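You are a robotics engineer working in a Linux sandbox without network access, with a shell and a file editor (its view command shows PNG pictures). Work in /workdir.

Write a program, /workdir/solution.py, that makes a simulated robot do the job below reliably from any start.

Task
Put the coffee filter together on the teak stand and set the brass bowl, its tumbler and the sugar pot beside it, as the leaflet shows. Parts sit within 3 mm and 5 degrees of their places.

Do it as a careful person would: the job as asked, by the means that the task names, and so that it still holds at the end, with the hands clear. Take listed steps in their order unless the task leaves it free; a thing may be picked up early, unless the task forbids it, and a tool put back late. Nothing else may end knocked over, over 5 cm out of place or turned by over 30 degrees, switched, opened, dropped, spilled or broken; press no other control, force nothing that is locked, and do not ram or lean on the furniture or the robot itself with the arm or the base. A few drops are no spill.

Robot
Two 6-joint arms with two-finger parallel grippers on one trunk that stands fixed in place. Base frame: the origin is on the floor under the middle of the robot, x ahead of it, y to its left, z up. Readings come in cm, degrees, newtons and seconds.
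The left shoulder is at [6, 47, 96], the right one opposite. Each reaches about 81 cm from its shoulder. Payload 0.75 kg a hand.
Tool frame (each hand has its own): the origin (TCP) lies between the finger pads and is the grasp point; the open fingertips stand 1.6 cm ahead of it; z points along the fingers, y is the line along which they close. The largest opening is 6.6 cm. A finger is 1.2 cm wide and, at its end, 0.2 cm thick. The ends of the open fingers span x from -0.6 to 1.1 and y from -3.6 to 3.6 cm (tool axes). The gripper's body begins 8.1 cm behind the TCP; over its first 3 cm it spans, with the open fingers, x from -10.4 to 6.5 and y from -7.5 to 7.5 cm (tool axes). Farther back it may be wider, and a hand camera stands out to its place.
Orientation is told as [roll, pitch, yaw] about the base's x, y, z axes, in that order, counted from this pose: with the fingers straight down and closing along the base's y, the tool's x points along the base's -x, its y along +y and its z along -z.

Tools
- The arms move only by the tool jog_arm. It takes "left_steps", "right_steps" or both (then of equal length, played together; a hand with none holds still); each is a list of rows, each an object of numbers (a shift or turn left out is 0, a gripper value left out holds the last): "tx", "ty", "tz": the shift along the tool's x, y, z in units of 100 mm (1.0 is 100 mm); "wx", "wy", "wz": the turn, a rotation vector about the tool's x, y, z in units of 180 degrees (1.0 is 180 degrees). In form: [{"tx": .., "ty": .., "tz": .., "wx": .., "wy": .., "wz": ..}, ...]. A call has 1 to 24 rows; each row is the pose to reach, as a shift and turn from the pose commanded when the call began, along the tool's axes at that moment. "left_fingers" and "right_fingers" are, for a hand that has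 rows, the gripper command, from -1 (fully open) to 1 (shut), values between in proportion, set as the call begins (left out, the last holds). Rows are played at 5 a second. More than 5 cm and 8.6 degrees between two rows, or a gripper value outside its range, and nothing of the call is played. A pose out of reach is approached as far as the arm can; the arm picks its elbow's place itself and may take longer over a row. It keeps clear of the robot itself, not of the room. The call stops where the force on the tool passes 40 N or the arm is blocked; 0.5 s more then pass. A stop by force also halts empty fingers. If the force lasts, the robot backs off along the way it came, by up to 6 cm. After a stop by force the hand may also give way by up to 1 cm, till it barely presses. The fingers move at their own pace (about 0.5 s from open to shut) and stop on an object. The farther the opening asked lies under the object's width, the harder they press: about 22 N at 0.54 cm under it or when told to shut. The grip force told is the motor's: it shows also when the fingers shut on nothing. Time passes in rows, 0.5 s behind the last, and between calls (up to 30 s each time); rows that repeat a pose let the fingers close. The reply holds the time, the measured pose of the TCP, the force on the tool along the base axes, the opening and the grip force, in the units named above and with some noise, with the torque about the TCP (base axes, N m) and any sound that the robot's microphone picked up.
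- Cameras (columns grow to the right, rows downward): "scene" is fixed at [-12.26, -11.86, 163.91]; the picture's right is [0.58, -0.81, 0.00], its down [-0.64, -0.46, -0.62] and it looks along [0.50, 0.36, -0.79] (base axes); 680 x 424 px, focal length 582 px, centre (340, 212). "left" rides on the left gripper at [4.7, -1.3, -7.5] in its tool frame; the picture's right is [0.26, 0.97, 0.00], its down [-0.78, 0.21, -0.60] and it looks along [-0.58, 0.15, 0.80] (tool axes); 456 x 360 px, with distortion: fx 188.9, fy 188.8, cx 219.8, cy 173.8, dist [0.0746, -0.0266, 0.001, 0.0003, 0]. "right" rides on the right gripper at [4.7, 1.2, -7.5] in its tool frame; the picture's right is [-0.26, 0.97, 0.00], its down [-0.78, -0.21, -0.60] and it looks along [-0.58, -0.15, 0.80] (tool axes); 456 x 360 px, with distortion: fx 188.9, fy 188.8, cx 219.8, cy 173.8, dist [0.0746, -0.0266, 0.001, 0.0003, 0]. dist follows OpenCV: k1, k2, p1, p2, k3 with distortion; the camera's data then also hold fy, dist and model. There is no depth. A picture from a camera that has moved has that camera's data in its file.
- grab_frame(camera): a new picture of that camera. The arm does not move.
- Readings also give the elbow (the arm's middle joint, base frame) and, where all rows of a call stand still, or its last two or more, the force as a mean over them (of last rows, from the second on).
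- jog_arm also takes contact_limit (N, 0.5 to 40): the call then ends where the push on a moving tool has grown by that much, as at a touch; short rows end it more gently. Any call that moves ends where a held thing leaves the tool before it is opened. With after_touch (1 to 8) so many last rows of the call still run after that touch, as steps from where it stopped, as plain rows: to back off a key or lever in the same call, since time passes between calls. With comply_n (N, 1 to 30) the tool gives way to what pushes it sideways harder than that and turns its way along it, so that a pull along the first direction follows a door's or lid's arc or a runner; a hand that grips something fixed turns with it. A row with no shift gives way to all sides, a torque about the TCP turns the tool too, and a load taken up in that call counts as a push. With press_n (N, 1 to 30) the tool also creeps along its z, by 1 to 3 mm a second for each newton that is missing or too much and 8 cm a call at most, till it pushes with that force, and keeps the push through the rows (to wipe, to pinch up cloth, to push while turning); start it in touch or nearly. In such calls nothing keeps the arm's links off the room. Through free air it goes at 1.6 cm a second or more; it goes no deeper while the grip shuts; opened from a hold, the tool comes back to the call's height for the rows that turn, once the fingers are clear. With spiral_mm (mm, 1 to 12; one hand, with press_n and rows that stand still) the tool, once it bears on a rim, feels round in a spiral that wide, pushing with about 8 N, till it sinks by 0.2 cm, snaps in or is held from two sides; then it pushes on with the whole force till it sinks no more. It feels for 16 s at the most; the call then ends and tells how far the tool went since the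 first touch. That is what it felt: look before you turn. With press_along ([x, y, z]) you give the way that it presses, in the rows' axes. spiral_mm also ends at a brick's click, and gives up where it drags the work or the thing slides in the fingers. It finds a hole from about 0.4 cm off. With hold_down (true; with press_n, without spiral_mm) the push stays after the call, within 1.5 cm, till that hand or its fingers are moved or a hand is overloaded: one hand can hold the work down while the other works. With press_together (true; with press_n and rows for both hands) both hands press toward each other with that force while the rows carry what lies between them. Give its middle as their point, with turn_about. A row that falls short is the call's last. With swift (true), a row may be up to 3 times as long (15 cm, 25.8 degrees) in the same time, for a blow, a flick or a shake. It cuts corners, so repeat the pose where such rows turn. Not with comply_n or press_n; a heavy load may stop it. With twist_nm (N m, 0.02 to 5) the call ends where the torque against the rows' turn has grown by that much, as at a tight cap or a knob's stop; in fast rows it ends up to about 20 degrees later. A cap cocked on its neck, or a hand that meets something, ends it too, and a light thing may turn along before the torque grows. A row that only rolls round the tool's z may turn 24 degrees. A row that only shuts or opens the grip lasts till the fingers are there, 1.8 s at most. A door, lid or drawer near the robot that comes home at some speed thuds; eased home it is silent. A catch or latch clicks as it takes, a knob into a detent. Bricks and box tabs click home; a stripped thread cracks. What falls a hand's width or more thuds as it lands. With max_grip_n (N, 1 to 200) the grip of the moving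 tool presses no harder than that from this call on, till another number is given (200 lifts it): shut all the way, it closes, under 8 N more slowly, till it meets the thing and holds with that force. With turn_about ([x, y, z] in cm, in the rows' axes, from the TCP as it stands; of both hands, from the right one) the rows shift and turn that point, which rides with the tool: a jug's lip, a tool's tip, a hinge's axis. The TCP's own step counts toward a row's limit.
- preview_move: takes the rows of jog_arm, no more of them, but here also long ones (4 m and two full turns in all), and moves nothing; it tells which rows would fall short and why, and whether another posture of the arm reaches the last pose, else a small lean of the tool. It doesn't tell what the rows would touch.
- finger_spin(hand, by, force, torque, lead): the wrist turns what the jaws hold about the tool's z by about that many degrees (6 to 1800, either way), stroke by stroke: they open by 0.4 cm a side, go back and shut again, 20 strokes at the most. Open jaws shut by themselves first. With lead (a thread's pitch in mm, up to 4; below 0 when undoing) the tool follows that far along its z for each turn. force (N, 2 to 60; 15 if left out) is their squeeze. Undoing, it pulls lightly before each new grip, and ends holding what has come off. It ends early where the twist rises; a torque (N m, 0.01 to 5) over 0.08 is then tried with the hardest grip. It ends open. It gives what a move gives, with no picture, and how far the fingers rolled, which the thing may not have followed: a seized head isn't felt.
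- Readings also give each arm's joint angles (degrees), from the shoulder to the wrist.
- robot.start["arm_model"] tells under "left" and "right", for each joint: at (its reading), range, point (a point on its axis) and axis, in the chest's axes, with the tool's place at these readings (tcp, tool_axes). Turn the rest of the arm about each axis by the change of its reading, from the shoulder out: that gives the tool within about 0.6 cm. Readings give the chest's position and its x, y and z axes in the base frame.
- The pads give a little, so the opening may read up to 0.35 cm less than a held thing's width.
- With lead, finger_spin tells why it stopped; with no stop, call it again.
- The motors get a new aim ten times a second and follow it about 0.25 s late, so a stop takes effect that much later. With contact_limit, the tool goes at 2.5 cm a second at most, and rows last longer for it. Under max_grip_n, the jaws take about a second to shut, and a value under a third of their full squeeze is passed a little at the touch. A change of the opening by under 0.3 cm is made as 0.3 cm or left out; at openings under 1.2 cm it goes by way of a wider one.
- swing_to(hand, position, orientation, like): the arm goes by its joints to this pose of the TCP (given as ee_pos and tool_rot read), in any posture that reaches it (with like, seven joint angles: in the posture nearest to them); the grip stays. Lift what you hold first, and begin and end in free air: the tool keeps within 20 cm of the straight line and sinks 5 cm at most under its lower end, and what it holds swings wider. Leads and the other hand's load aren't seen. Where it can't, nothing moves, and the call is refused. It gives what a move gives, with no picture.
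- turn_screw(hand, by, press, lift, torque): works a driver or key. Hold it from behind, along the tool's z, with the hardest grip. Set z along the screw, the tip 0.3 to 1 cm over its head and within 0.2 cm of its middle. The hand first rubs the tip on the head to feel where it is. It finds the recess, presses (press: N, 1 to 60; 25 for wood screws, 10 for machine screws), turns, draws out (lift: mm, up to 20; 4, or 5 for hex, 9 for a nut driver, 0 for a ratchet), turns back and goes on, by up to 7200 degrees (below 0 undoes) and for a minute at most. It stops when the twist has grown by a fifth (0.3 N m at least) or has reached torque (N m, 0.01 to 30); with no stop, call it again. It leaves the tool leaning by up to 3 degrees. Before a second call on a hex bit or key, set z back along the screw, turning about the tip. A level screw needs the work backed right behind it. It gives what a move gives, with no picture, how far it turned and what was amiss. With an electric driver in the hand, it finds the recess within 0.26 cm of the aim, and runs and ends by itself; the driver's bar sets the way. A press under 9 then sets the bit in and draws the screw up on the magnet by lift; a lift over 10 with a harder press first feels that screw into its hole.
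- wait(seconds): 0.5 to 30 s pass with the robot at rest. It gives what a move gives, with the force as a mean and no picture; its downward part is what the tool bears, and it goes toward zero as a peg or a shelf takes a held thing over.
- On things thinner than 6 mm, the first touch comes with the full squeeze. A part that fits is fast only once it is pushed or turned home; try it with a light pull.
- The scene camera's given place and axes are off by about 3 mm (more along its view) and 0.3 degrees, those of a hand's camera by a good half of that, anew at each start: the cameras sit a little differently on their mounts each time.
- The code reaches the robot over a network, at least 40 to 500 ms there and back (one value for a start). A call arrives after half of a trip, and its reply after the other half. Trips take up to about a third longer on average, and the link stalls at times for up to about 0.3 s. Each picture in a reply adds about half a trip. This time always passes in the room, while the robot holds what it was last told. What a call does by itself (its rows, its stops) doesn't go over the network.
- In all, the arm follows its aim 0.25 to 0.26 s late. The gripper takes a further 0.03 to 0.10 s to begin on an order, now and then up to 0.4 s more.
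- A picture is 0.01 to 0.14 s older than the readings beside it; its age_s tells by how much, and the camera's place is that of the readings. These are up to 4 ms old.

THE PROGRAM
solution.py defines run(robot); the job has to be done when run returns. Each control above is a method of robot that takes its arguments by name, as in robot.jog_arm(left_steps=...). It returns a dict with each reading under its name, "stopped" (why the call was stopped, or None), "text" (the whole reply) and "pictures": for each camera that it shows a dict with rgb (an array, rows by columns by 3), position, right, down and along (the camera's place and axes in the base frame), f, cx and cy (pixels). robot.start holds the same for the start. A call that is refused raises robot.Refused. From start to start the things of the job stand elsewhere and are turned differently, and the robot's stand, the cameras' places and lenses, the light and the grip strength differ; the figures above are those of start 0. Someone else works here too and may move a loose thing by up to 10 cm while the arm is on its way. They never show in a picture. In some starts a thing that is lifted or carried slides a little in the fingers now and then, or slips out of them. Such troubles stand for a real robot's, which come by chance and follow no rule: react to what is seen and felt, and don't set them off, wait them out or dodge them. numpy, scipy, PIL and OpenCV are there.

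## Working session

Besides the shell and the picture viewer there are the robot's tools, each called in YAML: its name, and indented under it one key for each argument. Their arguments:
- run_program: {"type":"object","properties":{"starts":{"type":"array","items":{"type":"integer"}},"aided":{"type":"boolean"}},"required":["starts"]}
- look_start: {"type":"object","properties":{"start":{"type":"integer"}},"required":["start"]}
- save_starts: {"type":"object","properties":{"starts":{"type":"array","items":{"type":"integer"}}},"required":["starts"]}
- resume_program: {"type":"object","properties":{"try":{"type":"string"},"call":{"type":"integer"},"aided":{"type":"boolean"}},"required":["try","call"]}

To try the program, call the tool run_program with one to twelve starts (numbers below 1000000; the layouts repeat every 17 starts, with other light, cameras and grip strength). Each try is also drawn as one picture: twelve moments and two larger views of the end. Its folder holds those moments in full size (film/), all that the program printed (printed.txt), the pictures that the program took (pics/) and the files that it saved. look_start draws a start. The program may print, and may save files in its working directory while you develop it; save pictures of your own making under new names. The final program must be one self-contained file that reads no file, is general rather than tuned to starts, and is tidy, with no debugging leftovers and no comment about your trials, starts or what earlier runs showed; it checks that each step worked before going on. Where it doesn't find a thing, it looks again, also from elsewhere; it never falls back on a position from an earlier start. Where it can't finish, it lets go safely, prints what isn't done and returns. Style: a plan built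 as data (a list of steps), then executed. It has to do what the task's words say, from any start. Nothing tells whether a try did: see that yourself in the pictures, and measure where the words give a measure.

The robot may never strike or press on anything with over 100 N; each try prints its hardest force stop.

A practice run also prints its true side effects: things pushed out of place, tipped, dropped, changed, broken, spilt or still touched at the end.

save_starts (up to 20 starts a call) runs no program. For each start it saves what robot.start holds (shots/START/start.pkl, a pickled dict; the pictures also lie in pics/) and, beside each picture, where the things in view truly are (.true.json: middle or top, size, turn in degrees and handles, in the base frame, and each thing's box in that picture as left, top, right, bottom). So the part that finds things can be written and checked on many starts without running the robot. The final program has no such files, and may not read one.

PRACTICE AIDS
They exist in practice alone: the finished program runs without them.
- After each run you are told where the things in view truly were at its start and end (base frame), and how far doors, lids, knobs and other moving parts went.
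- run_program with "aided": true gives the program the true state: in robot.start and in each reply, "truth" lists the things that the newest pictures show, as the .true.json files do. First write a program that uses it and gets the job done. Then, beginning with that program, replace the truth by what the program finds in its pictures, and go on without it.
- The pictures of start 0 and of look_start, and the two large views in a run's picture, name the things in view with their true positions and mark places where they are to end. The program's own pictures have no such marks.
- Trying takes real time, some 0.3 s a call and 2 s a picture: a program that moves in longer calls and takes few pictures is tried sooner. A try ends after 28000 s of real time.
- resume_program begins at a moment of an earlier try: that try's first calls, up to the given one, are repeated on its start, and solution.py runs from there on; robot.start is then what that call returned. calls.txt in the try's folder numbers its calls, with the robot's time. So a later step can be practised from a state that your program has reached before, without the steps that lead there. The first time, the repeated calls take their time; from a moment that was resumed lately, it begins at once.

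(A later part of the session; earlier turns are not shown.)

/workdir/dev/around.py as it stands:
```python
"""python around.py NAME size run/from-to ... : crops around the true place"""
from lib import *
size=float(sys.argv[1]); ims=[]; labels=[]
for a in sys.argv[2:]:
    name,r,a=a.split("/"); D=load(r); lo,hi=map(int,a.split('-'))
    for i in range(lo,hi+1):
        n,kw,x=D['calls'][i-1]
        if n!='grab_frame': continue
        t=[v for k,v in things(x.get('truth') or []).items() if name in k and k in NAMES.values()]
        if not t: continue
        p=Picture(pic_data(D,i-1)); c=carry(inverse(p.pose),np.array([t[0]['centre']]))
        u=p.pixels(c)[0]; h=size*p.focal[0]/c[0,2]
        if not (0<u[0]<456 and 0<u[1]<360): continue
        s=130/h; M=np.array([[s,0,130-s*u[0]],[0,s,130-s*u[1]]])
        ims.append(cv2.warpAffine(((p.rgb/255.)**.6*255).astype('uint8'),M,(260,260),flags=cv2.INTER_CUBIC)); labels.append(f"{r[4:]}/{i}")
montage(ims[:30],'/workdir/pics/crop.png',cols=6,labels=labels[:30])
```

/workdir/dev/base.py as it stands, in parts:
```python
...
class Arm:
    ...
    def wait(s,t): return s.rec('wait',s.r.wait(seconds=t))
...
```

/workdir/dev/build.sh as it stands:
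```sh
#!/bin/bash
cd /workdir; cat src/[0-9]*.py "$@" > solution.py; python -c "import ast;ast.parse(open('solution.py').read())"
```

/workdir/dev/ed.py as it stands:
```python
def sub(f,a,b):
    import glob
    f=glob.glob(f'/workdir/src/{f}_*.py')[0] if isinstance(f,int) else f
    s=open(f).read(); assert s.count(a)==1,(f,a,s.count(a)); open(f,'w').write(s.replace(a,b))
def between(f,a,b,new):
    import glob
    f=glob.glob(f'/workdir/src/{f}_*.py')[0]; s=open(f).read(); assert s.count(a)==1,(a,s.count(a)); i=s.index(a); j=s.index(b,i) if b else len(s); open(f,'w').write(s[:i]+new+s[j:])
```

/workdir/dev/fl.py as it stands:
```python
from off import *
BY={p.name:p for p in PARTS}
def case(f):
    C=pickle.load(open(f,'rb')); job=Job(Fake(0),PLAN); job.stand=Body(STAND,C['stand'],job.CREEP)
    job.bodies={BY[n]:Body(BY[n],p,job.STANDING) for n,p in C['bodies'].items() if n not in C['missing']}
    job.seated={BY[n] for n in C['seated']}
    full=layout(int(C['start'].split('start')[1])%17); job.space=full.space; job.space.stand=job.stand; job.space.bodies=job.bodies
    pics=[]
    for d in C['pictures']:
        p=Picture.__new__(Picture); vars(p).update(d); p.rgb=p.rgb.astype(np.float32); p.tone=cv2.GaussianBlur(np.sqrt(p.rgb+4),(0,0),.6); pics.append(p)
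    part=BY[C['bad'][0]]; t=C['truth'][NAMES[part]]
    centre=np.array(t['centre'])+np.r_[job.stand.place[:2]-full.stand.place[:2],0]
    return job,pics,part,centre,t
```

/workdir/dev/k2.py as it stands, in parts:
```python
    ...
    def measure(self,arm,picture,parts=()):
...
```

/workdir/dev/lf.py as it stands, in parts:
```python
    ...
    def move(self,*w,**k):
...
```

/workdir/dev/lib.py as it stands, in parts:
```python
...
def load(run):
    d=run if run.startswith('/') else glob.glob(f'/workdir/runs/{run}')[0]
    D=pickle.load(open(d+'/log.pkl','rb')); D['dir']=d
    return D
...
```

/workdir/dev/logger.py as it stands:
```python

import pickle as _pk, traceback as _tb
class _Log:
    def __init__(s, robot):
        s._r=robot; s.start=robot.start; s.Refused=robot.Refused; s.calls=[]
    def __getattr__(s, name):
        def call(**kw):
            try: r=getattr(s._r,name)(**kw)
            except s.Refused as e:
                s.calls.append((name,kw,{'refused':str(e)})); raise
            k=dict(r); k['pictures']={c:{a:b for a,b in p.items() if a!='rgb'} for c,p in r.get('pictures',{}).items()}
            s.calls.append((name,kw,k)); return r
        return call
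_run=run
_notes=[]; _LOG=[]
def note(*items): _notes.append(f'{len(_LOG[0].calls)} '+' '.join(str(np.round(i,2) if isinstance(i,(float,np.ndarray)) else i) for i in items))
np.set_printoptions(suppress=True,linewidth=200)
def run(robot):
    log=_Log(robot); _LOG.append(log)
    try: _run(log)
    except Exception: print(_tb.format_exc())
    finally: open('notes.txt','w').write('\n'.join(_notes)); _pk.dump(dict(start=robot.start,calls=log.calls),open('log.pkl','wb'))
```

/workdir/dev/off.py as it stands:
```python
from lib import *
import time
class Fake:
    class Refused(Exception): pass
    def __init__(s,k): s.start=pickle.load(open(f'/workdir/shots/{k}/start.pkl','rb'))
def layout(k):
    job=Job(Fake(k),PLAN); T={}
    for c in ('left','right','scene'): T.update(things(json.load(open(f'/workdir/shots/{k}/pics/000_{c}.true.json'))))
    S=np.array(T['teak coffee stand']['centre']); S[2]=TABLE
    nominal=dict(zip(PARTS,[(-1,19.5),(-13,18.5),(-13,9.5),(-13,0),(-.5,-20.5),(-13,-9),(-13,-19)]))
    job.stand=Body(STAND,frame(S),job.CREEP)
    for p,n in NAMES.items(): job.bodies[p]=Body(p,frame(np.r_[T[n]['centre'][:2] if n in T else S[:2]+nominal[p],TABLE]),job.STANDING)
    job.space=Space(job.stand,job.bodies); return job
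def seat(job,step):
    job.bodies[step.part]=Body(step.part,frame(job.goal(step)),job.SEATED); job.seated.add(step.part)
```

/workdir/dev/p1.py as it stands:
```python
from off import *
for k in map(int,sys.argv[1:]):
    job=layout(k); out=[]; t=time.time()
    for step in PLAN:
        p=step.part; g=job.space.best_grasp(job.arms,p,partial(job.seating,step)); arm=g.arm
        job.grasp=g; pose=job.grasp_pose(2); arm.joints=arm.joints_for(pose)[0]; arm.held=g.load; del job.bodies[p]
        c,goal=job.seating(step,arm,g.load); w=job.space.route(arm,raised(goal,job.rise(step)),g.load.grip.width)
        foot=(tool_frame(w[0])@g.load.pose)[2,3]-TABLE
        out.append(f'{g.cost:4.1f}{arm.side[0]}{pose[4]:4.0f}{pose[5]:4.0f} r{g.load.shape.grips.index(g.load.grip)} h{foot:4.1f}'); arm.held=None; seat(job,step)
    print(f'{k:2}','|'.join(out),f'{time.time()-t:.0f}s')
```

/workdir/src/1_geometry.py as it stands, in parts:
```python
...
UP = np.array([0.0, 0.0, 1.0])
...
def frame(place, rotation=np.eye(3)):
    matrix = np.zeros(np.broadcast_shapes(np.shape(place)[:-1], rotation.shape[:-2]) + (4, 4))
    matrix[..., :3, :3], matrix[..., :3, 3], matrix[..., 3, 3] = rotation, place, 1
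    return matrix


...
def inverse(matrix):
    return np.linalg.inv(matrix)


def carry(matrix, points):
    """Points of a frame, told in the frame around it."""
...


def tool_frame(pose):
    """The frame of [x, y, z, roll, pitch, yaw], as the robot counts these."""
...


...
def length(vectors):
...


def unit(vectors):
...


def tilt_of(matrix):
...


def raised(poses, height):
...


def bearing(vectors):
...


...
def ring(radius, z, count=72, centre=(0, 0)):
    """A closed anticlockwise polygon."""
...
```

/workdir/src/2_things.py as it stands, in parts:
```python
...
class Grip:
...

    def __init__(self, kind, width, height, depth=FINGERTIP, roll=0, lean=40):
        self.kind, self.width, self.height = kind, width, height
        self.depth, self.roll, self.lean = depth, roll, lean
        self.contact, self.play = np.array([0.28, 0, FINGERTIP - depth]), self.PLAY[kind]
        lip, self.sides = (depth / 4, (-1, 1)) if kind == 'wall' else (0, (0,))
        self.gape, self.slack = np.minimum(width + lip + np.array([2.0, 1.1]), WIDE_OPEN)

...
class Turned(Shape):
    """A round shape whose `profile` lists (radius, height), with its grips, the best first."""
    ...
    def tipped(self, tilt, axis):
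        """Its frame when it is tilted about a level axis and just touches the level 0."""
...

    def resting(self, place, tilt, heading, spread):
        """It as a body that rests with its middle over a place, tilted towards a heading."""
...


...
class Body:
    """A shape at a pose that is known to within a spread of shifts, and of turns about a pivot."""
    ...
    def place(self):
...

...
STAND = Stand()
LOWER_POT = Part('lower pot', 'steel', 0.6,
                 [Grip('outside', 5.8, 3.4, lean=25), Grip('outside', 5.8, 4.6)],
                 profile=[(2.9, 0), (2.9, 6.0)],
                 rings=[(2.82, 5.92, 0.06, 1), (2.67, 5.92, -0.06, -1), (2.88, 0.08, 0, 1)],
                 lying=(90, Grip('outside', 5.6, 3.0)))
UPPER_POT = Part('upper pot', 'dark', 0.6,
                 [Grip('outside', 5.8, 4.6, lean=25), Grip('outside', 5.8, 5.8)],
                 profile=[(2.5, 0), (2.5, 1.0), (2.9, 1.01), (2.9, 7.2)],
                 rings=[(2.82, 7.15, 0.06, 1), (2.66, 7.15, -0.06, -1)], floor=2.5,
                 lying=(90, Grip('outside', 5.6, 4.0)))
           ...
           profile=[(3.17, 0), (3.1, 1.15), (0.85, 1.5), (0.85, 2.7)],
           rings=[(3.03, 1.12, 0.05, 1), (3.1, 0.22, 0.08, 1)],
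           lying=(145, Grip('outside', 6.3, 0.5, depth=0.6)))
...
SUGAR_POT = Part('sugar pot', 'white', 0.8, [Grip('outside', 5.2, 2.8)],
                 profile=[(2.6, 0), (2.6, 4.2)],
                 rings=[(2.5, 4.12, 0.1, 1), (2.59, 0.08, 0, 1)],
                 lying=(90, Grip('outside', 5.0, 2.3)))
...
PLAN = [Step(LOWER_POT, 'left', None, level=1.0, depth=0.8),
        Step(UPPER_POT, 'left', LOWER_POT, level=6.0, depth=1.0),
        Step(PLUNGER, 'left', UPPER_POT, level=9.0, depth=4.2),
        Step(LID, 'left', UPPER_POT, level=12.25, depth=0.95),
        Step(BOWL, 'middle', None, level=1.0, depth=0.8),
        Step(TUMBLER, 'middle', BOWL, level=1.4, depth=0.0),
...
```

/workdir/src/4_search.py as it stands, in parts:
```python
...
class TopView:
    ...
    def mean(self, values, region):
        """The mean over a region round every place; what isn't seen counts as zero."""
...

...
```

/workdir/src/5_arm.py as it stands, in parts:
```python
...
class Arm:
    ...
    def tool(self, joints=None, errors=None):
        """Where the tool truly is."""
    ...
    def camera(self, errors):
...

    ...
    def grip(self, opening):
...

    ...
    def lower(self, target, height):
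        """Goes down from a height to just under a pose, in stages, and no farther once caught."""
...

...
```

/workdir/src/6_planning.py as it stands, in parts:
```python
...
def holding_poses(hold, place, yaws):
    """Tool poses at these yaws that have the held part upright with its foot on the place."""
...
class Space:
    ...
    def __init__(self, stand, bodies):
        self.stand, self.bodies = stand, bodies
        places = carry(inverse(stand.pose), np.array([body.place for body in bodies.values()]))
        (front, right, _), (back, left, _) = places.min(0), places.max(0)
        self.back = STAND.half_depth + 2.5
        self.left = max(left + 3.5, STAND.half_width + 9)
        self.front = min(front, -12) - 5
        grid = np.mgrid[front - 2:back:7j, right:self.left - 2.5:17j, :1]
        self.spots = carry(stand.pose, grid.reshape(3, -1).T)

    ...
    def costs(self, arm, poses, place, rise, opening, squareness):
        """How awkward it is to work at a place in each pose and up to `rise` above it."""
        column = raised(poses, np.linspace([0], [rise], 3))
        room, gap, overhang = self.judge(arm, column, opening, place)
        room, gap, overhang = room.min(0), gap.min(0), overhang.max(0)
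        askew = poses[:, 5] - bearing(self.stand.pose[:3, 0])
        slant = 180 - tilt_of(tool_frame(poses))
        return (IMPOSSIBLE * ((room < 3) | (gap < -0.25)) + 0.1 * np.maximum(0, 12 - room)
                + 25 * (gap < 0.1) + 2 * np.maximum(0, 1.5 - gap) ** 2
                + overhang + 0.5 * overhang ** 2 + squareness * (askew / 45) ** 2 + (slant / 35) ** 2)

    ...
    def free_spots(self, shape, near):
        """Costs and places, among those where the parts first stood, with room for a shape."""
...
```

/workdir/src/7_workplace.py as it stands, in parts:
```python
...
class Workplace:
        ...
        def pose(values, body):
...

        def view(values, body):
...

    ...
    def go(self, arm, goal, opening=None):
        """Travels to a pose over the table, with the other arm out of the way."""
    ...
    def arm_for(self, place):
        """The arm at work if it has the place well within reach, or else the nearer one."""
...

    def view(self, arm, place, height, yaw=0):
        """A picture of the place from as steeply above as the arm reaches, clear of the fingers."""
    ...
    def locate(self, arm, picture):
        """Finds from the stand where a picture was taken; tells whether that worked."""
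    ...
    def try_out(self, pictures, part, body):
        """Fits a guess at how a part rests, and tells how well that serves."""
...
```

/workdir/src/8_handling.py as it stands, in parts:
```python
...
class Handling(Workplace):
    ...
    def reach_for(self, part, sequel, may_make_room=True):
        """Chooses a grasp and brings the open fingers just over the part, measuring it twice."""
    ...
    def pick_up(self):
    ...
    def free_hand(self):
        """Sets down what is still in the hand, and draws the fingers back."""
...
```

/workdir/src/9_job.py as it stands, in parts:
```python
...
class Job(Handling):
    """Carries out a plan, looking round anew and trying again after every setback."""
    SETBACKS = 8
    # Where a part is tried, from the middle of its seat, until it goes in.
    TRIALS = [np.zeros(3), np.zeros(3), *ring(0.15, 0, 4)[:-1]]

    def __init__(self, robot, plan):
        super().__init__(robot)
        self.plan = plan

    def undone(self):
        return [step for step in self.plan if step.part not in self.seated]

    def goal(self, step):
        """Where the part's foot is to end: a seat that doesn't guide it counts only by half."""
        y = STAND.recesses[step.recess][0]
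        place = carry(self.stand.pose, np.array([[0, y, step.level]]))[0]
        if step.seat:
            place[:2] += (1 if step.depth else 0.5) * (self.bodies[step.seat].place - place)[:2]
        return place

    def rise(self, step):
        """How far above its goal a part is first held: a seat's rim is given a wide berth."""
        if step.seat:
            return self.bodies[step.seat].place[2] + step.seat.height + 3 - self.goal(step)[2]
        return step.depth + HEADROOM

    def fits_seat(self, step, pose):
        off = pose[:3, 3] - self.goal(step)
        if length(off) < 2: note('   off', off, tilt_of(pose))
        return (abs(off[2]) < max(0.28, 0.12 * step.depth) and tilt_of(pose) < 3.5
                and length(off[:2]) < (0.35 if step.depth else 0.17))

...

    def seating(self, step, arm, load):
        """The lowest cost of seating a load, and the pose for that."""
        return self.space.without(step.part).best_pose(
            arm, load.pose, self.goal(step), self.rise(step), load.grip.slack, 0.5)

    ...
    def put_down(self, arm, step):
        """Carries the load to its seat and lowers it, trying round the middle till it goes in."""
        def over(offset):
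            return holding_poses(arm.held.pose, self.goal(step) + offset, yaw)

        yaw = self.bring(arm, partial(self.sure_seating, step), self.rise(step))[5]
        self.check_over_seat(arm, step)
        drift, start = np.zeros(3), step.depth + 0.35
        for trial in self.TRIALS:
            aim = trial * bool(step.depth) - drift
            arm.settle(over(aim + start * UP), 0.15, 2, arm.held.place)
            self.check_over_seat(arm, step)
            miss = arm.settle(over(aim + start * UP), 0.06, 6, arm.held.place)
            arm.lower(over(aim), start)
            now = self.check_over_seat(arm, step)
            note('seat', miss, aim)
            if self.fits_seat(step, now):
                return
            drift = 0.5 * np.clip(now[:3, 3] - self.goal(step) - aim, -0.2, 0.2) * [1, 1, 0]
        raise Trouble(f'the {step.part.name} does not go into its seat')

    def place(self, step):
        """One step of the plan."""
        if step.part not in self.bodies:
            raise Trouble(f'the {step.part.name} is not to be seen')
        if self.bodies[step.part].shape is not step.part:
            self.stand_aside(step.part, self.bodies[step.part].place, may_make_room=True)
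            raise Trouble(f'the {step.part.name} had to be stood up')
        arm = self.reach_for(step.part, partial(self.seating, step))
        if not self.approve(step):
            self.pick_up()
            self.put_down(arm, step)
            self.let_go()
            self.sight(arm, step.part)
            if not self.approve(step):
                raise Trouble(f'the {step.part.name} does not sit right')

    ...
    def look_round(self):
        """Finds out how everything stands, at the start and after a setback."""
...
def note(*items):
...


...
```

```bash
cd /workdir/dev; cp -r ../src src_v4; python - <<'E'
from ed import *
sub(2,"rings=[(2.82, 7.15, 0.06, 1), (2.66, 7.15, -0.06, -1)]","rings=[(2.79, 7.15, 0.06, 1), (2.63, 7.15, -0.06, -1)]")
sub(2,"rings=[(3.03, 1.12, 0.05, 1), (3.1, 0.22, 0.08, 1)]","rings=[(3.0, 1.23, 0.05, 1), (3.07, 0.33, 0.08, 1)]")
sub(2,"rings=[(2.5, 4.12, 0.1, 1), (2.59, 0.08, 0, 1)]","rings=[(2.48, 4.19, 0.1, 1), (2.58, 0.15, 0, 1)]")
sub(6,"self.left = max(left + 3.5, STAND.half_width + 9)","self.left = max(left + 3, STAND.half_width + 10)")
sub(6,"+ overhang + 0.5 * overhang ** 2 +","+ 2 * overhang * (1 + overhang) +")
between(9,"    # Where a part is tried,","    def __init__",'''    # From the middle of a seat, where a part is tried until it goes in, and how near it must end.
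    TRIALS = [(np.zeros(3), 0.16), *((trial, 0.25) for trial in (0 * UP, *ring(0.15, 0, 4)[:-1]))]
    TOLERANCE = 0.27

''')
between(9,"    def goal(self, step):","    def rise(self",'''    def marks(self, step):
        """Where the part's foot belongs by the stand, and where by its seat."""
        y = STAND.recesses[step.recess][0]
        marks = carry(self.stand.pose, np.array([[0, y, step.level]] * 2))
        if step.seat:
            marks[1, :2] = self.bodies[step.seat].place[:2]
        return marks

    def goal(self, step):
        return self.marks(step).mean(0)

''')
between(9,"    def fits_seat(self","    def seating(self",'''    def fits_seat(self, step, pose, tolerance):
        off = pose[:3, 3] - self.marks(step)
        if length(off[0]) < 2: note('   off', off[0], off[1], tilt_of(pose))
        return (abs(off[0, 2]) < max(0.28, 0.16 * step.depth) and tilt_of(pose) < 3.5
                and length(off[:, :2]).max() < tolerance)

    def approve(self, arm, step):
        """Counts a part that was just sighted as seated if it is.

        The line of sight to its rim is surer than how far off the rim is, which the seat tells.
        """
        part, body, level = step.part, self.bodies[step.part], self.goal(step)[2]
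        rim = body.place + part.rings[0][1] * body.pose[:3, 2]
        sight, foot = rim - arm.camera(arm.errors)[:3, 3], rim - part.rings[0][1] * UP
        foot[:2] += sight[:2] * (level - foot[2]) / sight[2]
        if self.fits_seat(step, frame(foot, body.pose[:3, :3]), self.TOLERANCE):
            self.bodies[part] = Body(part, frame(np.r_[foot[:2], level]), self.SEATED)
            self.seated.add(part)
        return part in self.seated

''')
sub(9,"for trial in self.TRIALS:","for trial, tolerance in self.TRIALS:")
sub(9,"if self.fits_seat(step, now):","if self.fits_seat(step, now, tolerance):")
sub(9,"        if not self.approve(step):\n            self.pick_up()","        if not self.approve(arm, step):\n            self.pick_up()")
sub(9,"            if not self.approve(step):\n                raise","            if not self.approve(arm, step):\n                raise")
E
export OMP_NUM_THREADS=1 OPENBLAS_NUM_THREADS=1; (python p1.py 0 1 2 3 4 5 6 7 8 > /tmp/a.txt & python p1.py 9 10 11 12 13 14 15 16 > /tmp/b.txt; wait); cat /tmp/a.txt /tmp/b.txt
```

```text
 0  3.2l -35  50 r1 h 3.0| 0.6l -15  40 r0 h10.0| 0.5l -15   0 r0 h16.2| 0.5l -15 -30 r0 h16.2| 2.3l -20 -90 r0 h 3.0| 0.4l -10   0 r0 h 8.0| 1.5l -20   0 r0 h 3.0 11s
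 1  1.7l -25  40 r0 h 3.0| 0.7l -20  40 r0 h10.0| 0.5l -15  10 r0 h16.2| 0.4l -15 -10 r0 h16.2| 2.3l -25 -80 r0 h 3.0| 0.4l -10   0 r0 h 8.0| 1.5l -20   0 r0 h 3.0 11s
 2  1.9l -25 130 r0 h 3.0| 0.7l -20  40 r0 h10.0| 0.5l -15   0 r0 h16.2| 0.4l -15   0 r0 h16.2| 2.2l -20 -90 r0 h 3.0| 0.4l -10   0 r0 h 8.0| 1.5l -20   0 r0 h 3.0 11s
 3  1.2l -25  40 r0 h 3.0| 0.7l -20  40 r0 h10.0| 0.5l -15   0 r0 h16.2| 0.4l -15 -20 r0 h16.2| 2.1l -20 -80 r0 h 3.0| 0.4l -10   0 r0 h 8.0| 1.5l -20   0 r0 h 3.0 10s
 4  1.7l -25  40 r0 h 3.0| 3.1l -35  40 r1 h10.0| 0.5l -15   0 r0 h16.2| 0.4l -15   0 r0 h16.2| 1.7r -10 -10 r0 h 3.0| 0.4r -15  -0 r0 h 8.0| 1.5r -15   0 r0 h 3.0 11s
 5  1.0l -20  40 r0 h 3.0| 0.7l -20  40 r0 h10.0| 0.5l -15   0 r0 h16.2| 0.4l -15   0 r0 h16.2| 2.1l -20 -80 r0 h 3.0| 0.4l -10   0 r0 h 8.0| 1.5l -20   0 r0 h 3.0 11s
 6  0.7l -20  40 r0 h 3.0| 0.6l -15  40 r0 h10.0| 0.5l -15   0 r0 h16.2| 0.4l -15   0 r0 h16.2| 1.8r -10 -20 r0 h 3.0| 0.4r -15  -0 r0 h 8.0| 1.5r -15   0 r0 h 3.0 11s
 7  3.5l -30  50 r1 h 3.0| 0.7l -20  40 r0 h10.0| 0.5l -15   0 r0 h16.2| 0.4l -15   0 r0 h16.2| 1.7r -10 -20 r0 h 3.0| 0.4r -15  -0 r0 h 8.0| 1.5r -15   0 r0 h 3.0 11s
 8  1.4l -25  40 r0 h 3.0| 0.7l -20  40 r0 h10.0| 0.5l -15   0 r0 h16.2| 0.4l -15   0 r0 h16.2| 2.5l -15-110 r0 h 3.0| 0.3l -10   0 r0 h 8.0| 1.5l -20 -20 r0 h 3.0 11s
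 9  0.7l -20  40 r0 h 3.0| 1.5l -25  40 r0 h10.0| 0.5l -15   0 r0 h16.2| 0.4l -15   0 r0 h16.2| 2.6l -30 -90 r0 h 4.5| 0.3l -10   0 r0 h 8.0| 1.8l -20 -60 r0 h 3.0 12s
10  2.7l -30  50 r1 h 3.0| 0.6l -15  40 r0 h10.0| 0.5l -15   0 r0 h16.2| 0.4l -15 -20 r0 h16.2| 2.1l -20 -80 r0 h 3.0| 0.4l -10   0 r0 h 8.0| 1.5l -20   0 r0 h 3.0 11s
11  2.1l -25  50 r1 h 3.0| 0.7l -20  40 r0 h10.0| 0.5l -15   0 r0 h16.2| 0.4l -15 -10 r0 h16.2| 2.6r -20   0 r0 h 3.0| 2.3l -20   0 r1 h 8.0| 1.5r -20   0 r0 h 3.0 13s
12  1.1l -25  40 r0 h 3.0| 0.5l -15  20 r0 h10.0| 0.5l -15   0 r0 h16.2| 0.4l -15   0 r0 h16.2| 2.1l -20 -80 r0 h 3.0| 0.4l -10   0 r0 h 8.0| 1.5l -20 -10 r0 h 3.0 10s
13  3.0l -30  50 r1 h 3.0| 0.6l -15  40 r0 h10.0| 0.5l -15   0 r0 h16.2| 0.4l -15   0 r0 h16.2| 2.3l -15-100 r0 h 3.0| 0.4l -10   0 r0 h 8.0| 1.5l -20 -20 r0 h 3.0 12s
14  0.8l -20  40 r0 h 3.0| 0.7l -20  40 r0 h10.0| 0.5l -15   0 r0 h16.2| 0.4l -15   0 r0 h16.2| 1.7r -10 -10 r0 h 3.0| 0.4r -15  -0 r0 h 8.0| 1.5r -15   0 r0 h 3.0 12s
15  3.0l -30  50 r1 h 3.0| 1.7l -25  40 r0 h10.0| 0.5l -15   0 r0 h16.2| 0.4l -15   0 r0 h16.2| 1.7r -10   0 r0 h 3.0| 0.4r -15  -0 r0 h 8.0| 1.5r -15   0 r0 h 3.0 11s
16  3.2l -30  50 r1 h 3.0| 0.7l -20  40 r0 h10.0| 0.5l -15  10 r0 h16.2| 0.4l -15   0 r0 h16.2| 2.4r -30 -30 r0 h 3.0| 2.4l -20 -10 r1 h 8.0| 1.5r -20   0 r0 h 3.0 12s
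```

```bash
cd /workdir/dev; export OMP_NUM_THREADS=1 OPENBLAS_NUM_THREADS=1; grep -n " ends " ../runs/02*/notes.txt | cut -c1-200; ls fallen; cat q6.py | head -40
```

```text
../runs/022_start0/notes.txt:12:77 ends teak  0.68/139 lower 0.67/112 [ 0.06  0.09  0.   -0.    0.03  0.01  0.01  0.    0.    0.   -0.02]
../runs/022_start0/notes.txt:22:127 ends teak  0.65/148 lower 0.71/112 [ 0.04  0.06  0.   -0.    0.02  0.01  0.    0.    0.    0.    0.  ]
../runs/022_start0/notes.txt:56:254 ends teak  0.72/56 upper 0.68/167 [ 0.03  0.05  0.05  0.    0.03 -0.    0.    0.    0.01  0.08  0.03]
../runs/022_start14/notes.txt:28:74 ends teak  0.71/101 lower 0.53/112 [-0.03  0.    0.    0.   -0.04  0.    0.    0.    0.    0.   -0.04]
../runs/022_start14/notes.txt:63:125 ends teak  0.00/0 lower 0.41/112 [0.1  0.   0.   0.   0.01]
../runs/022_start14/notes.txt:132:205 ends teak  0.60/285 lower 0.23/111 [-0.07  0.    0.    0.    0.    0.    0.    0.    0.    0.    0.  ]
../runs/022_start14/notes.txt:154:241 ends teak  0.61/328 lower 0.22/111 [0.05 0.   0.   0.   0.   0.   0.   0.   0.   0.   0.  ]
../runs/022_start4/notes.txt:25:102 ends teak  0.76/62 upper 0.66/167 [-0.    0.    0.05  0.   -0.   -0.01  0.    0.    0.03  0.04  0.01]
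../runs/022_start8/notes.txt:11:80 ends teak  0.81/108 lower 0.61/112 [ 0.02  0.01 -0.04  0.    0.02  0.    0.    0.    0.    0.    0.02]
015_start11_216.pkl
015_start11_241.pkl
015_start11_266.pkl
015_start11_291.pkl
015_start11_316.pkl
016_start111_106.pkl
016_start111_137.pkl
016_start111_168.pkl
016_start111_199.pkl
016_start111_230.pkl
020_start11_112.pkl
020_start11_50.pkl
020_start11_81.pkl
020_start1_117.pkl
020_start1_51.pkl
020_start1_84.pkl
020_start2_189.pkl
020_start2_49.pkl
020_start4_136.pkl
020_start4_168.pkl
020_start4_200.pkl
020_start6_182.pkl
020_start6_49.pkl
020_start8_80.pkl
020_start9_111.pkl
020_start9_81.pkl
from fl import *
for key,other in (('start6_49',UPPER_POT),('start8_80',PLUNGER)):
    g=glob.glob('/tmp/fallen_*'+key+'*')[0]
    job,pics,part,centre,t=case('fallen/'+g[12:])
    pose,up,piv=pickle.load(open(g,'rb'))
    body=job.bodies[part]=Body(part.toppled,pose,None); sh=body.shape; grip=sh.grips[0]
    seq=partial(job.space.without(part).best_spot,body.place)
    print(key,job.space.without(part).free_spots(sh,body.place))
    spins=frame(np.zeros(3),turn(np.outer(np.arange(0,360,10),UP))); rows=[]; sp=job.space.without(other)
    for arm in job.arms[:1]:
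        for lean in sh.leans(grip):
            holds=planned_hold(sh,grip,lean,0)@spins; poses=wound(tool_pose(pose@inverse(holds)),bearing(body.place-arm.shoulder))
            c=sp.costs(arm,poses,body.place,HOVER,grip.gape,.1); k=c.argmin()
            room,gap,over=sp.judge(arm,raised(poses,np.linspace([0],[HOVER],3)),grip.gape,body.place)
            print('  ',lean,poses[k].round(0),c[k].round(1),room.min(0)[k].round(),gap.min(0)[k].round(2),over.max(0)[k].round(1),seq(arm,Load(sh,grip,holds[k])))
```

```bash
cd /workdir/dev; export OMP_NUM_THREADS=1 OPENBLAS_NUM_THREADS=1; python around.py 7 lower/022_start0/60-88 lower/022_start14/58-100 lower/022_start8/70-105 upper/022_start0/254-254 upper/022_start4/102-102; grep -v "slide?" ../runs/022_start8/notes.txt | sed -n '8,30p' | cut -c1-170
```

```text
46 inspect lower pot True 0.33416072
78 survey 10 ['lower pot']
78   fallen? [43.37 22.97 77.  ] 0.61 t99 h-173 | 0.60 t81 h7 | 0.46 t95 h-171 | 0.45 t85 h9
80 ends teak  0.81/108 lower 0.61/112 [ 0.02  0.01 -0.04  0.    0.02  0.    0.    0.    0.    0.    0.02]
80 grasp lower pot 4.14 left 3.0 [ 44.85  22.86  80.29   1.94 -48.89   5.03]
82 sight lower pot teak  0.00/0 lower 0.68/70 [47.39 23.17 80.54] 97.95 0.21
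84 sight lower pot teak  0.60/20 lower 0.69/79 [47.62 23.24 80.63] 98.61 0.25
88 at grasp 0.11
91 load lower 0.61/98 teak  0.45/82 [47.62 23.1  82.64] 99.6 [-2.25  0.03  1.92] 5.6
102 SLID [-2.02  0.08  2.45] 5.6
106 aside [ 41.34  34.25  79.89   0.44  30.95 -90.49] 14.76
109 SETBACK the lower pot had to be stood up
112 inspect lower pot True -0.030609855
144 survey 10 ['lower pot']
144   fallen? [43.37 22.99 77.  ] 0.48 t89 h-86 | 0.46 t91 h94 | 0.45 t91 h94 | 0.44 t89 h-86
144   fallen? [43.67 32.67 76.  ] 0.50 t1 h154 | 0.50 t1 h151 | 0.50 t1 h148 | 0.50 t1 h150
144   fallen? [21.   12.33 76.  ] 0.33 t90 h-21 | 0.33 t89 h-87 | 0.32 t90 h94 | 0.31 t91 h156
144   fallen? [22.67  2.33 76.  ] 0.36 t91 h95 | 0.35 t89 h-85 | 0.35 t92 h-175 | 0.32 t89 h-83
144   fallen? [21.33  8.67 76.  ] 0.39 t90 h-122 | 0.38 t90 h58 | 0.38 t90 h2 | 0.37 t92 h-176
144   fallen? [28.67 40.   76.  ] 0.40 t90 h-176 | 0.39 t90 h-176 | 0.38 t93 h-178 | 0.37 t87 h3
144   fallen? [21.67 16.33 76.  ] 0.34 t89 h132 | 0.30 t89 h94 | 0.30 t89 h-8 | 0.29 t90 h54
144   fallen? [42.67 41.33 76.  ] 0.39 t89 h-176 | 0.38 t90 h4 | 0.37 t91 h-86 | 0.36 t91 h-86
144   fallen? [21.33 32.   76.  ] 0.39 t92 h-176 | 0.36 t88 h4 | 0.36 t92 h-176 | 0.33 t92 h3
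```

View /workdir/pics/crop.png

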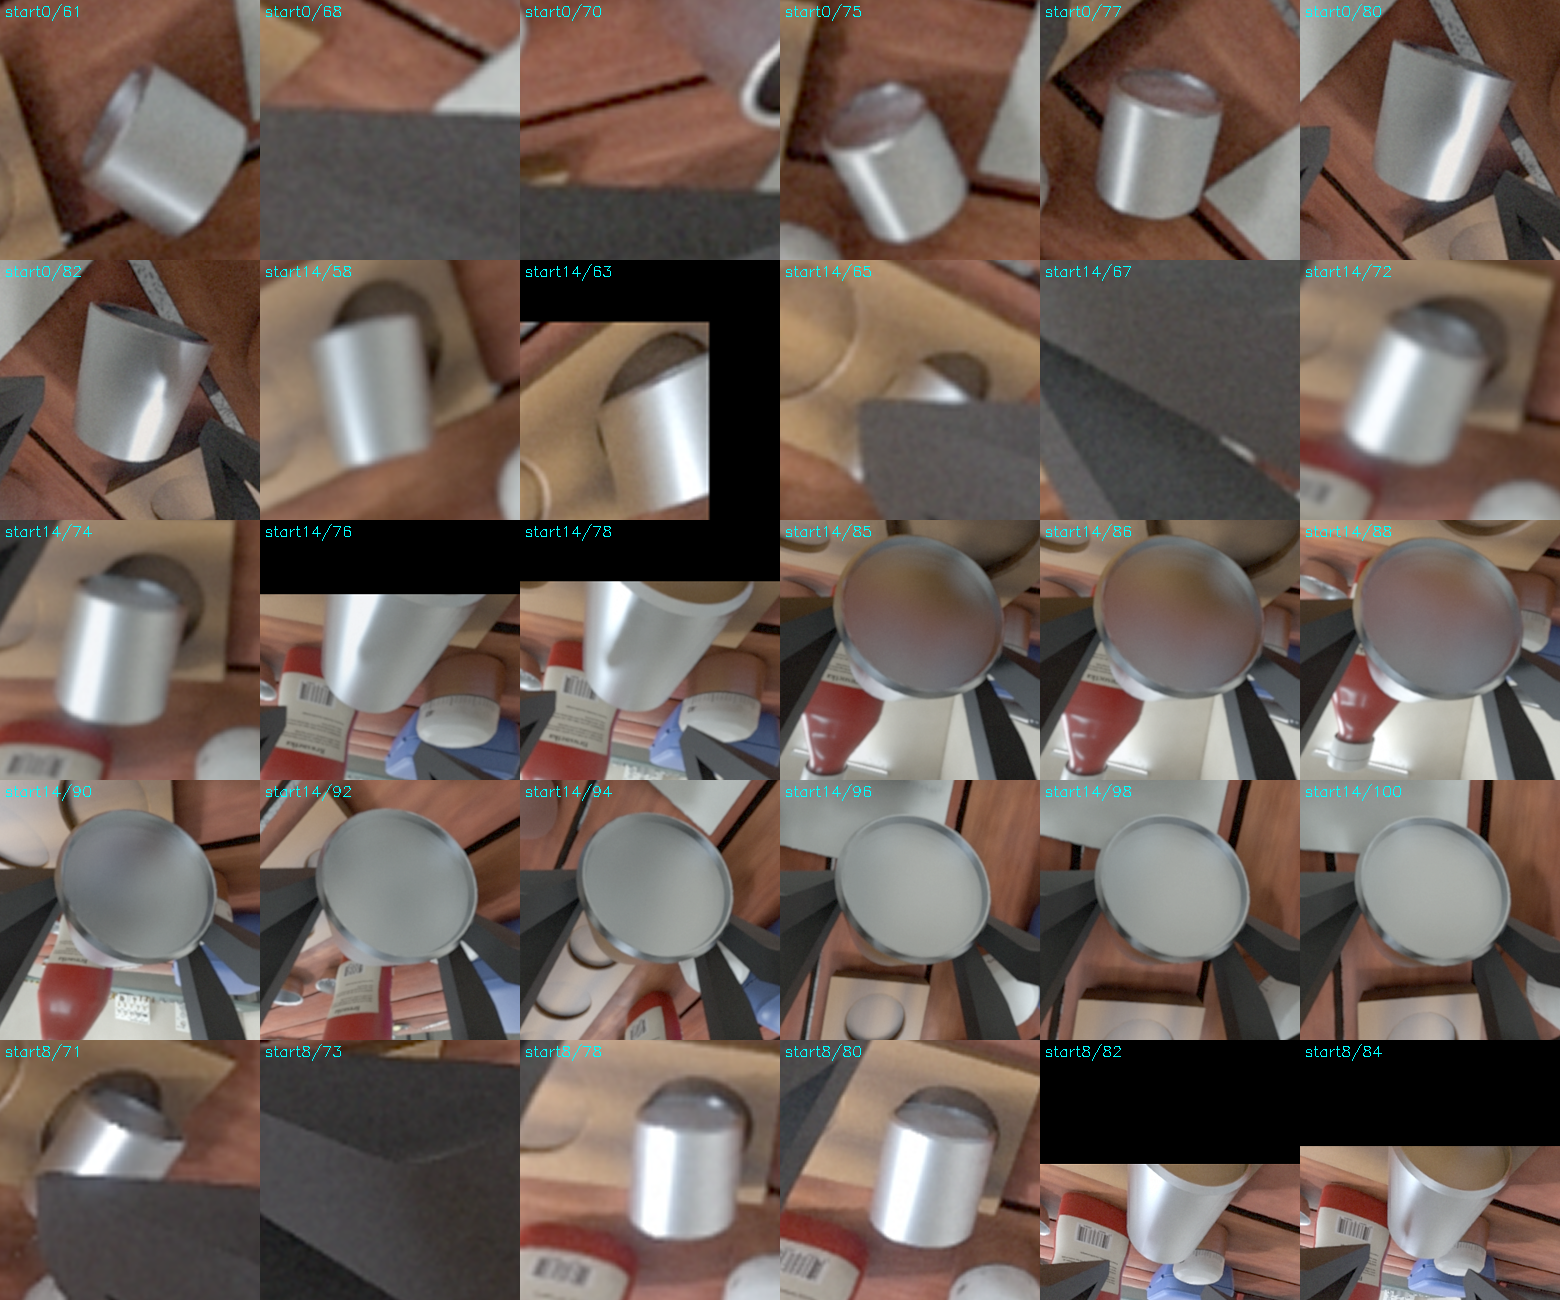

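```bash
cd /workdir/dev; cat > x4.py <<'E'

_NAMES=dict(zip([s.part for s in PLAN],['empty lower pot','upper coffee pot','coffee plunger','filter lid','brass bowl','brass tumbler','sugar pot']))
def _truth(log,name):
    for n,k,r in reversed(log.calls):
        for t in r.get('truth') or []:
            if t['name']==name: return t
def _run(robot):
    """Practice only: lays pots down in known directions and looks at their ends."""
    job=Job(robot,PLAN); rng=np.random.default_rng(int(robot.start['pictures']['scene']['rgb'].sum())); out=[]
    job.look_round()
    off=np.array(_truth(robot,'teak coffee stand')['centre'])*[1,1,0]-job.stand.place*[1,1,0]
    try:
      for part,count in ((LOWER_POT,3),(UPPER_POT,2) if rng.random()<.5 else (SUGAR_POT,2)):
        for k in range(count):
          try:
            arm=job.reach_for(part,lambda arm,load:(abs(tilt_of(load.pose)-90)/10*(load.shape is not part),None),False); job.pick_up(); load=arm.held
            if k==0:
                spot=job.space.free_spots(part,arm.pose()[:3])[0][1]
                if part is LOWER_POT: spot=job.stand.place+[0,3,1.8]
                job.go(arm,holding_poses(load.pose,spot+2.5*UP,rng.uniform(-10,10)))
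                p=arm.pose(); p[4]+=62; arm.move(p,pace=2)
            else:
                axis=unit(np.cross(UP,load.pose[2,:3])); level=load.pose@inverse(part.tipped(90,axis))
                spots=[job.space.free_spots(Turned('',None,None,[(4.5,0),(4.5,5)]),arm.pose()[:3])[0][1]]
                if rng.random()<.6: spots=[job.stand.place+[0,rng.uniform(5,10)*(-1 if part is SUGAR_POT else 1),1.8]]
                yaws=bearing(spots[0]-arm.shoulder)+np.arange(-120,121,10.); poses=holding_poses(level,np.zeros(3),yaws)
                mid=(tool_frame(poses)@load.pose@np.r_[part.middle,1])[:,:3]; poses[:,:3]+=spots[0]-mid*[1,1,0]
                c=job.space.costs(arm,poses,spots[0],2,6.6,0); ok=np.flatnonzero(c<c.min()+25)
                far=np.abs(((poses[ok,5]-arm.pose()[5])+180)%360-180); pose=poses[ok[np.argmax(far+rng.uniform(0,60,len(ok)))]]
                job.go(arm,raised(pose,1.5)); arm.lower(pose,1.5)
            up=(arm.tool()@load.pose)[:3,2]
            arm.grip(6.6); arm.held=job.grasp=None; arm.move(raised(arm.pose(),6)); robot.wait(seconds=2)
            job.bodies.pop(part,None)
            t=_truth(robot,_NAMES[part]); c=np.array(t['centre'])-off
            arm=job.arm_for(c); pics=[]
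            for dx,dy in ((-3,-5),(-3,5)):
                pic=job.view(arm,c+[dx,dy,0],25); job.locate(arm,pic); pics.append(pic)
            t=_truth(robot,_NAMES[part]); c=np.array(t['centre'])-off
            if abs(t['tilt']-90)>30: print('not lying',t); break
            gs=[]
            for h in range(-80,81,20):
                b=part.toppled.resting(np.r_[c[:2],76],t['tilt'],bearing(up)+h,[.5,.5,.15,1,1,10]); dz=c[2]-b.pivot[2]; b.pose=frame(dz*UP)@b.pose; b.pivot=b.pivot+dz*UP; gs.append(b)
            s,body=max([(job.try_out(pics,part,b),b) for b in gs],key=cost_of); body.spread=job.LYING; job.bodies[part]=body
            print(part.name,k,np.round(c-job.stand.place,1),t['tilt'],round(bearing(up)),round(bearing(body.pose[:3,2])),round(s,2))
            ahead=unit(body.pose[:3,2]*[1,1,0])*np.copysign(1,body.pose[0,2])
            for back,height in ((12,17),(19,17),(12,12)):
                with suppress(Trouble):
                    pic=job.view(arm,body.pivot-back*ahead,height,np.clip(bearing(ahead),-60,60)); f=job.measure(arm,pic,[part]); pic.tag=(back,height,f[body.shape].match); pic.body=body.pose; pics.append(pic)
            out.append((part.name,body.pose,[dict(vars(p),rgb=p.rgb.astype('uint8'),tone=None) for p in pics]))
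          except Trouble as e:
            print('trouble',e)
            with suppress(Trouble): job.free_hand()
            break
    finally: _pk.dump(out,open('ends.pkl','wb'))
E
./build.sh dev/logger.py dev/x4.py
```

```text
(no output)
```

run_program:
  starts: [6,8]
  aided: true

```text
start 6: the program ran to its end; ended at 105 s after 49 calls; force stops 0; side effects: cf tray is still touched; picture: runs/024_start6/film.png
truly, at the start (base frame, cm): empty lower pot middle [44.5, 20.8, 79.0], turned -90.0 degrees; upper coffee pot middle [34.1, 20.3, 79.6], turned -86.0 degrees; coffee plunger middle [32.4, 11.0, 78.0], turned -99.0 degrees; filter lid middle [31.8, 1.2, 77.3], turned -98.0 degrees; brass bowl middle [45.2, -18.3, 78.0], turned -90.0 degrees; brass tumbler middle [31.7, -8.8, 79.7], turned -87.0 degrees; sugar pot middle [31.2, -20.6, 78.1], turned -76.0 degrees; tomato ketchup bottle flip lid middle [57.5, 5.0, 96.0], turned to -0.0 degrees (shut 0.0, open 150.0); cucumber round middle [35.8, -29.2, 77.5], turned 52.0 degrees; teak coffee stand middle [45.5, 2.3, 76.9], turned -90.0 degrees; tomato round middle [43.2, -33.0, 77.6], turned 134.0 degrees; tomato ketchup bottle middle [57.5, 5.0, 85.8], turned 82.0 degrees; cucumber round middle [35.8, -36.7, 77.5], turned 115.0 degrees; dial middle [56.0, 18.0, 80.8], turned to 0.0 degrees (shut 0.0, open 355.0); small steel dip bowl middle [56.2, -15.0, 77.8], turned 90.0 degrees; tomato round middle [43.2, -40.5, 77.6], turned 6.0 degrees
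truly, at the end (base frame, cm): empty lower pot middle [44.5, 21.2, 79.0], turned -153.0 degrees; upper coffee pot middle [28.1, 20.7, 79.6], turned -13.0 degrees; coffee plunger middle [32.4, 11.0, 78.0], turned -99.0 degrees; filter lid middle [31.8, 1.2, 77.3], turned -98.0 degrees; brass bowl middle [45.2, -18.3, 78.0], turned -90.0 degrees; brass tumbler middle [31.7, -8.8, 79.7], turned -87.0 degrees; sugar pot middle [31.2, -20.6, 78.1], turned -76.0 degrees; dial middle [56.0, 18.0, 80.8], turned to 0.0 degrees (shut 0.0, open 355.0); kitchen timer middle [56.0, 18.0, 77.7], turned 90.0 degrees; teak coffee stand middle [45.5, 2.3, 76.9], turned -90.0 degrees; tomato ketchup bottle middle [57.5, 5.0, 85.8], turned 82.0 degrees; leaflet middle [39.3, 48.9, 89.3], turned -90.0 degrees; tomato ketchup bottle flip lid middle [57.5, 5.0, 96.0], turned to -0.0 degrees (shut 0.0, open 150.0); cucumber round middle [35.8, -44.2, 77.5], turned -11.0 degrees; cucumber round middle [35.8, -36.7, 77.5], turned 115.0 degrees; cucumber round middle [35.8, -51.8, 77.5], turned 139.0 degrees
truly, parts that move: tomato ketchup bottle flip lid turns from 0 (shut) to 150 (open) degrees: -0 at the start, -0 to -0 on the way, -0 at the end; dial turns from 0 (shut) to 355 (open) degrees: 0 at the start, 0 to 0 on the way, 0 at the end; lunch box lid turns from 0 (shut) to 105 (open) degrees: -0 at the start, -0 to -0 on the way, -0 at the end
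trouble the left arm does not reach
trouble the left arm does not reach

start 8: the program ran to its end; ended at 130 s after 50 calls; force stops 0; side effects: none; picture: runs/024_start8/film.png
truly, at the start (base frame, cm): empty lower pot middle [47.1, 31.8, 79.0], turned -94.0 degrees; upper coffee pot middle [34.0, 30.8, 79.6], turned -90.0 degrees; coffee plunger middle [30.5, 22.8, 78.0], turned -33.0 degrees; filter lid middle [33.4, 11.4, 77.3], turned -71.0 degrees; brass bowl middle [45.0, -7.7, 78.0], turned -90.0 degrees; brass tumbler middle [33.8, 0.8, 79.7], turned -84.0 degrees; sugar pot middle [34.7, -7.8, 78.1], turned -156.0 degrees; cucumber round middle [35.8, -19.3, 77.5], turned 52.0 degrees; tomato ketchup bottle flip lid middle [57.5, 15.0, 96.0], turned to -0.0 degrees (shut 0.0, open 150.0); tomato round middle [43.2, -23.0, 77.6], turned 134.0 degrees; cucumber round middle [35.8, -26.8, 77.5], turned 115.0 degrees; small steel dip bowl middle [56.2, -5.0, 77.8], turned 90.0 degrees; teak coffee stand middle [45.5, 12.3, 76.9], turned -90.0 degrees; pale wooden board middle [39.5, -30.5, 76.6], turned -90.0 degrees; tomato round middle [43.2, -30.5, 77.6], turned 6.0 degrees; tomato ketchup bottle middle [57.5, 15.0, 85.8], turned 82.0 degrees
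truly, at the end (base frame, cm): empty lower pot middle [41.5, 33.1, 79.0], turned -93.0 degrees; upper coffee pot middle [34.0, 30.8, 79.6], turned -90.0 degrees; coffee plunger middle [30.5, 22.8, 78.0], turned -33.0 degrees; filter lid middle [33.4, 11.4, 77.3], turned -71.0 degrees; brass bowl middle [45.0, -7.7, 78.0], turned -90.0 degrees; brass tumbler middle [33.9, 1.3, 79.7], turned -84.0 degrees; sugar pot middle [34.8, -8.3, 78.1], turned 107.0 degrees; cucumber round middle [35.8, -19.3, 77.5], turned 52.0 degrees; tomato round middle [43.2, -23.0, 77.6], turned 134.0 degrees; cucumber round middle [35.8, -26.8, 77.5], turned 115.0 degrees; small steel dip bowl middle [56.2, -5.0, 77.8], turned 90.0 degrees; pale wooden board middle [39.5, -30.5, 76.6], turned -90.0 degrees; tomato round middle [43.2, -30.5, 77.6], turned 6.0 degrees; teak coffee stand middle [45.5, 12.3, 76.9], turned -90.0 degrees; cucumber round middle [35.8, -34.2, 77.5], turned -11.0 degrees; tiny steel salt bowl middle [59.8, 5.5, 77.4], turned 90.0 degrees
truly, parts that move: tomato ketchup bottle flip lid turns from 0 (shut) to 150 (open) degrees: -0 at the start, -0 to -0 on the way, -0 at the end; dial turns from 0 (shut) to 355 (open) degrees: 0 at the start, 0 to 0 on the way, 0 at the end; lunch box lid turns from 0 (shut) to 105 (open) degrees: -0 at the start, -0 to -0 on the way, -0 at the end
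trouble the lower pot is not where it was
trouble the right arm does not reach
```

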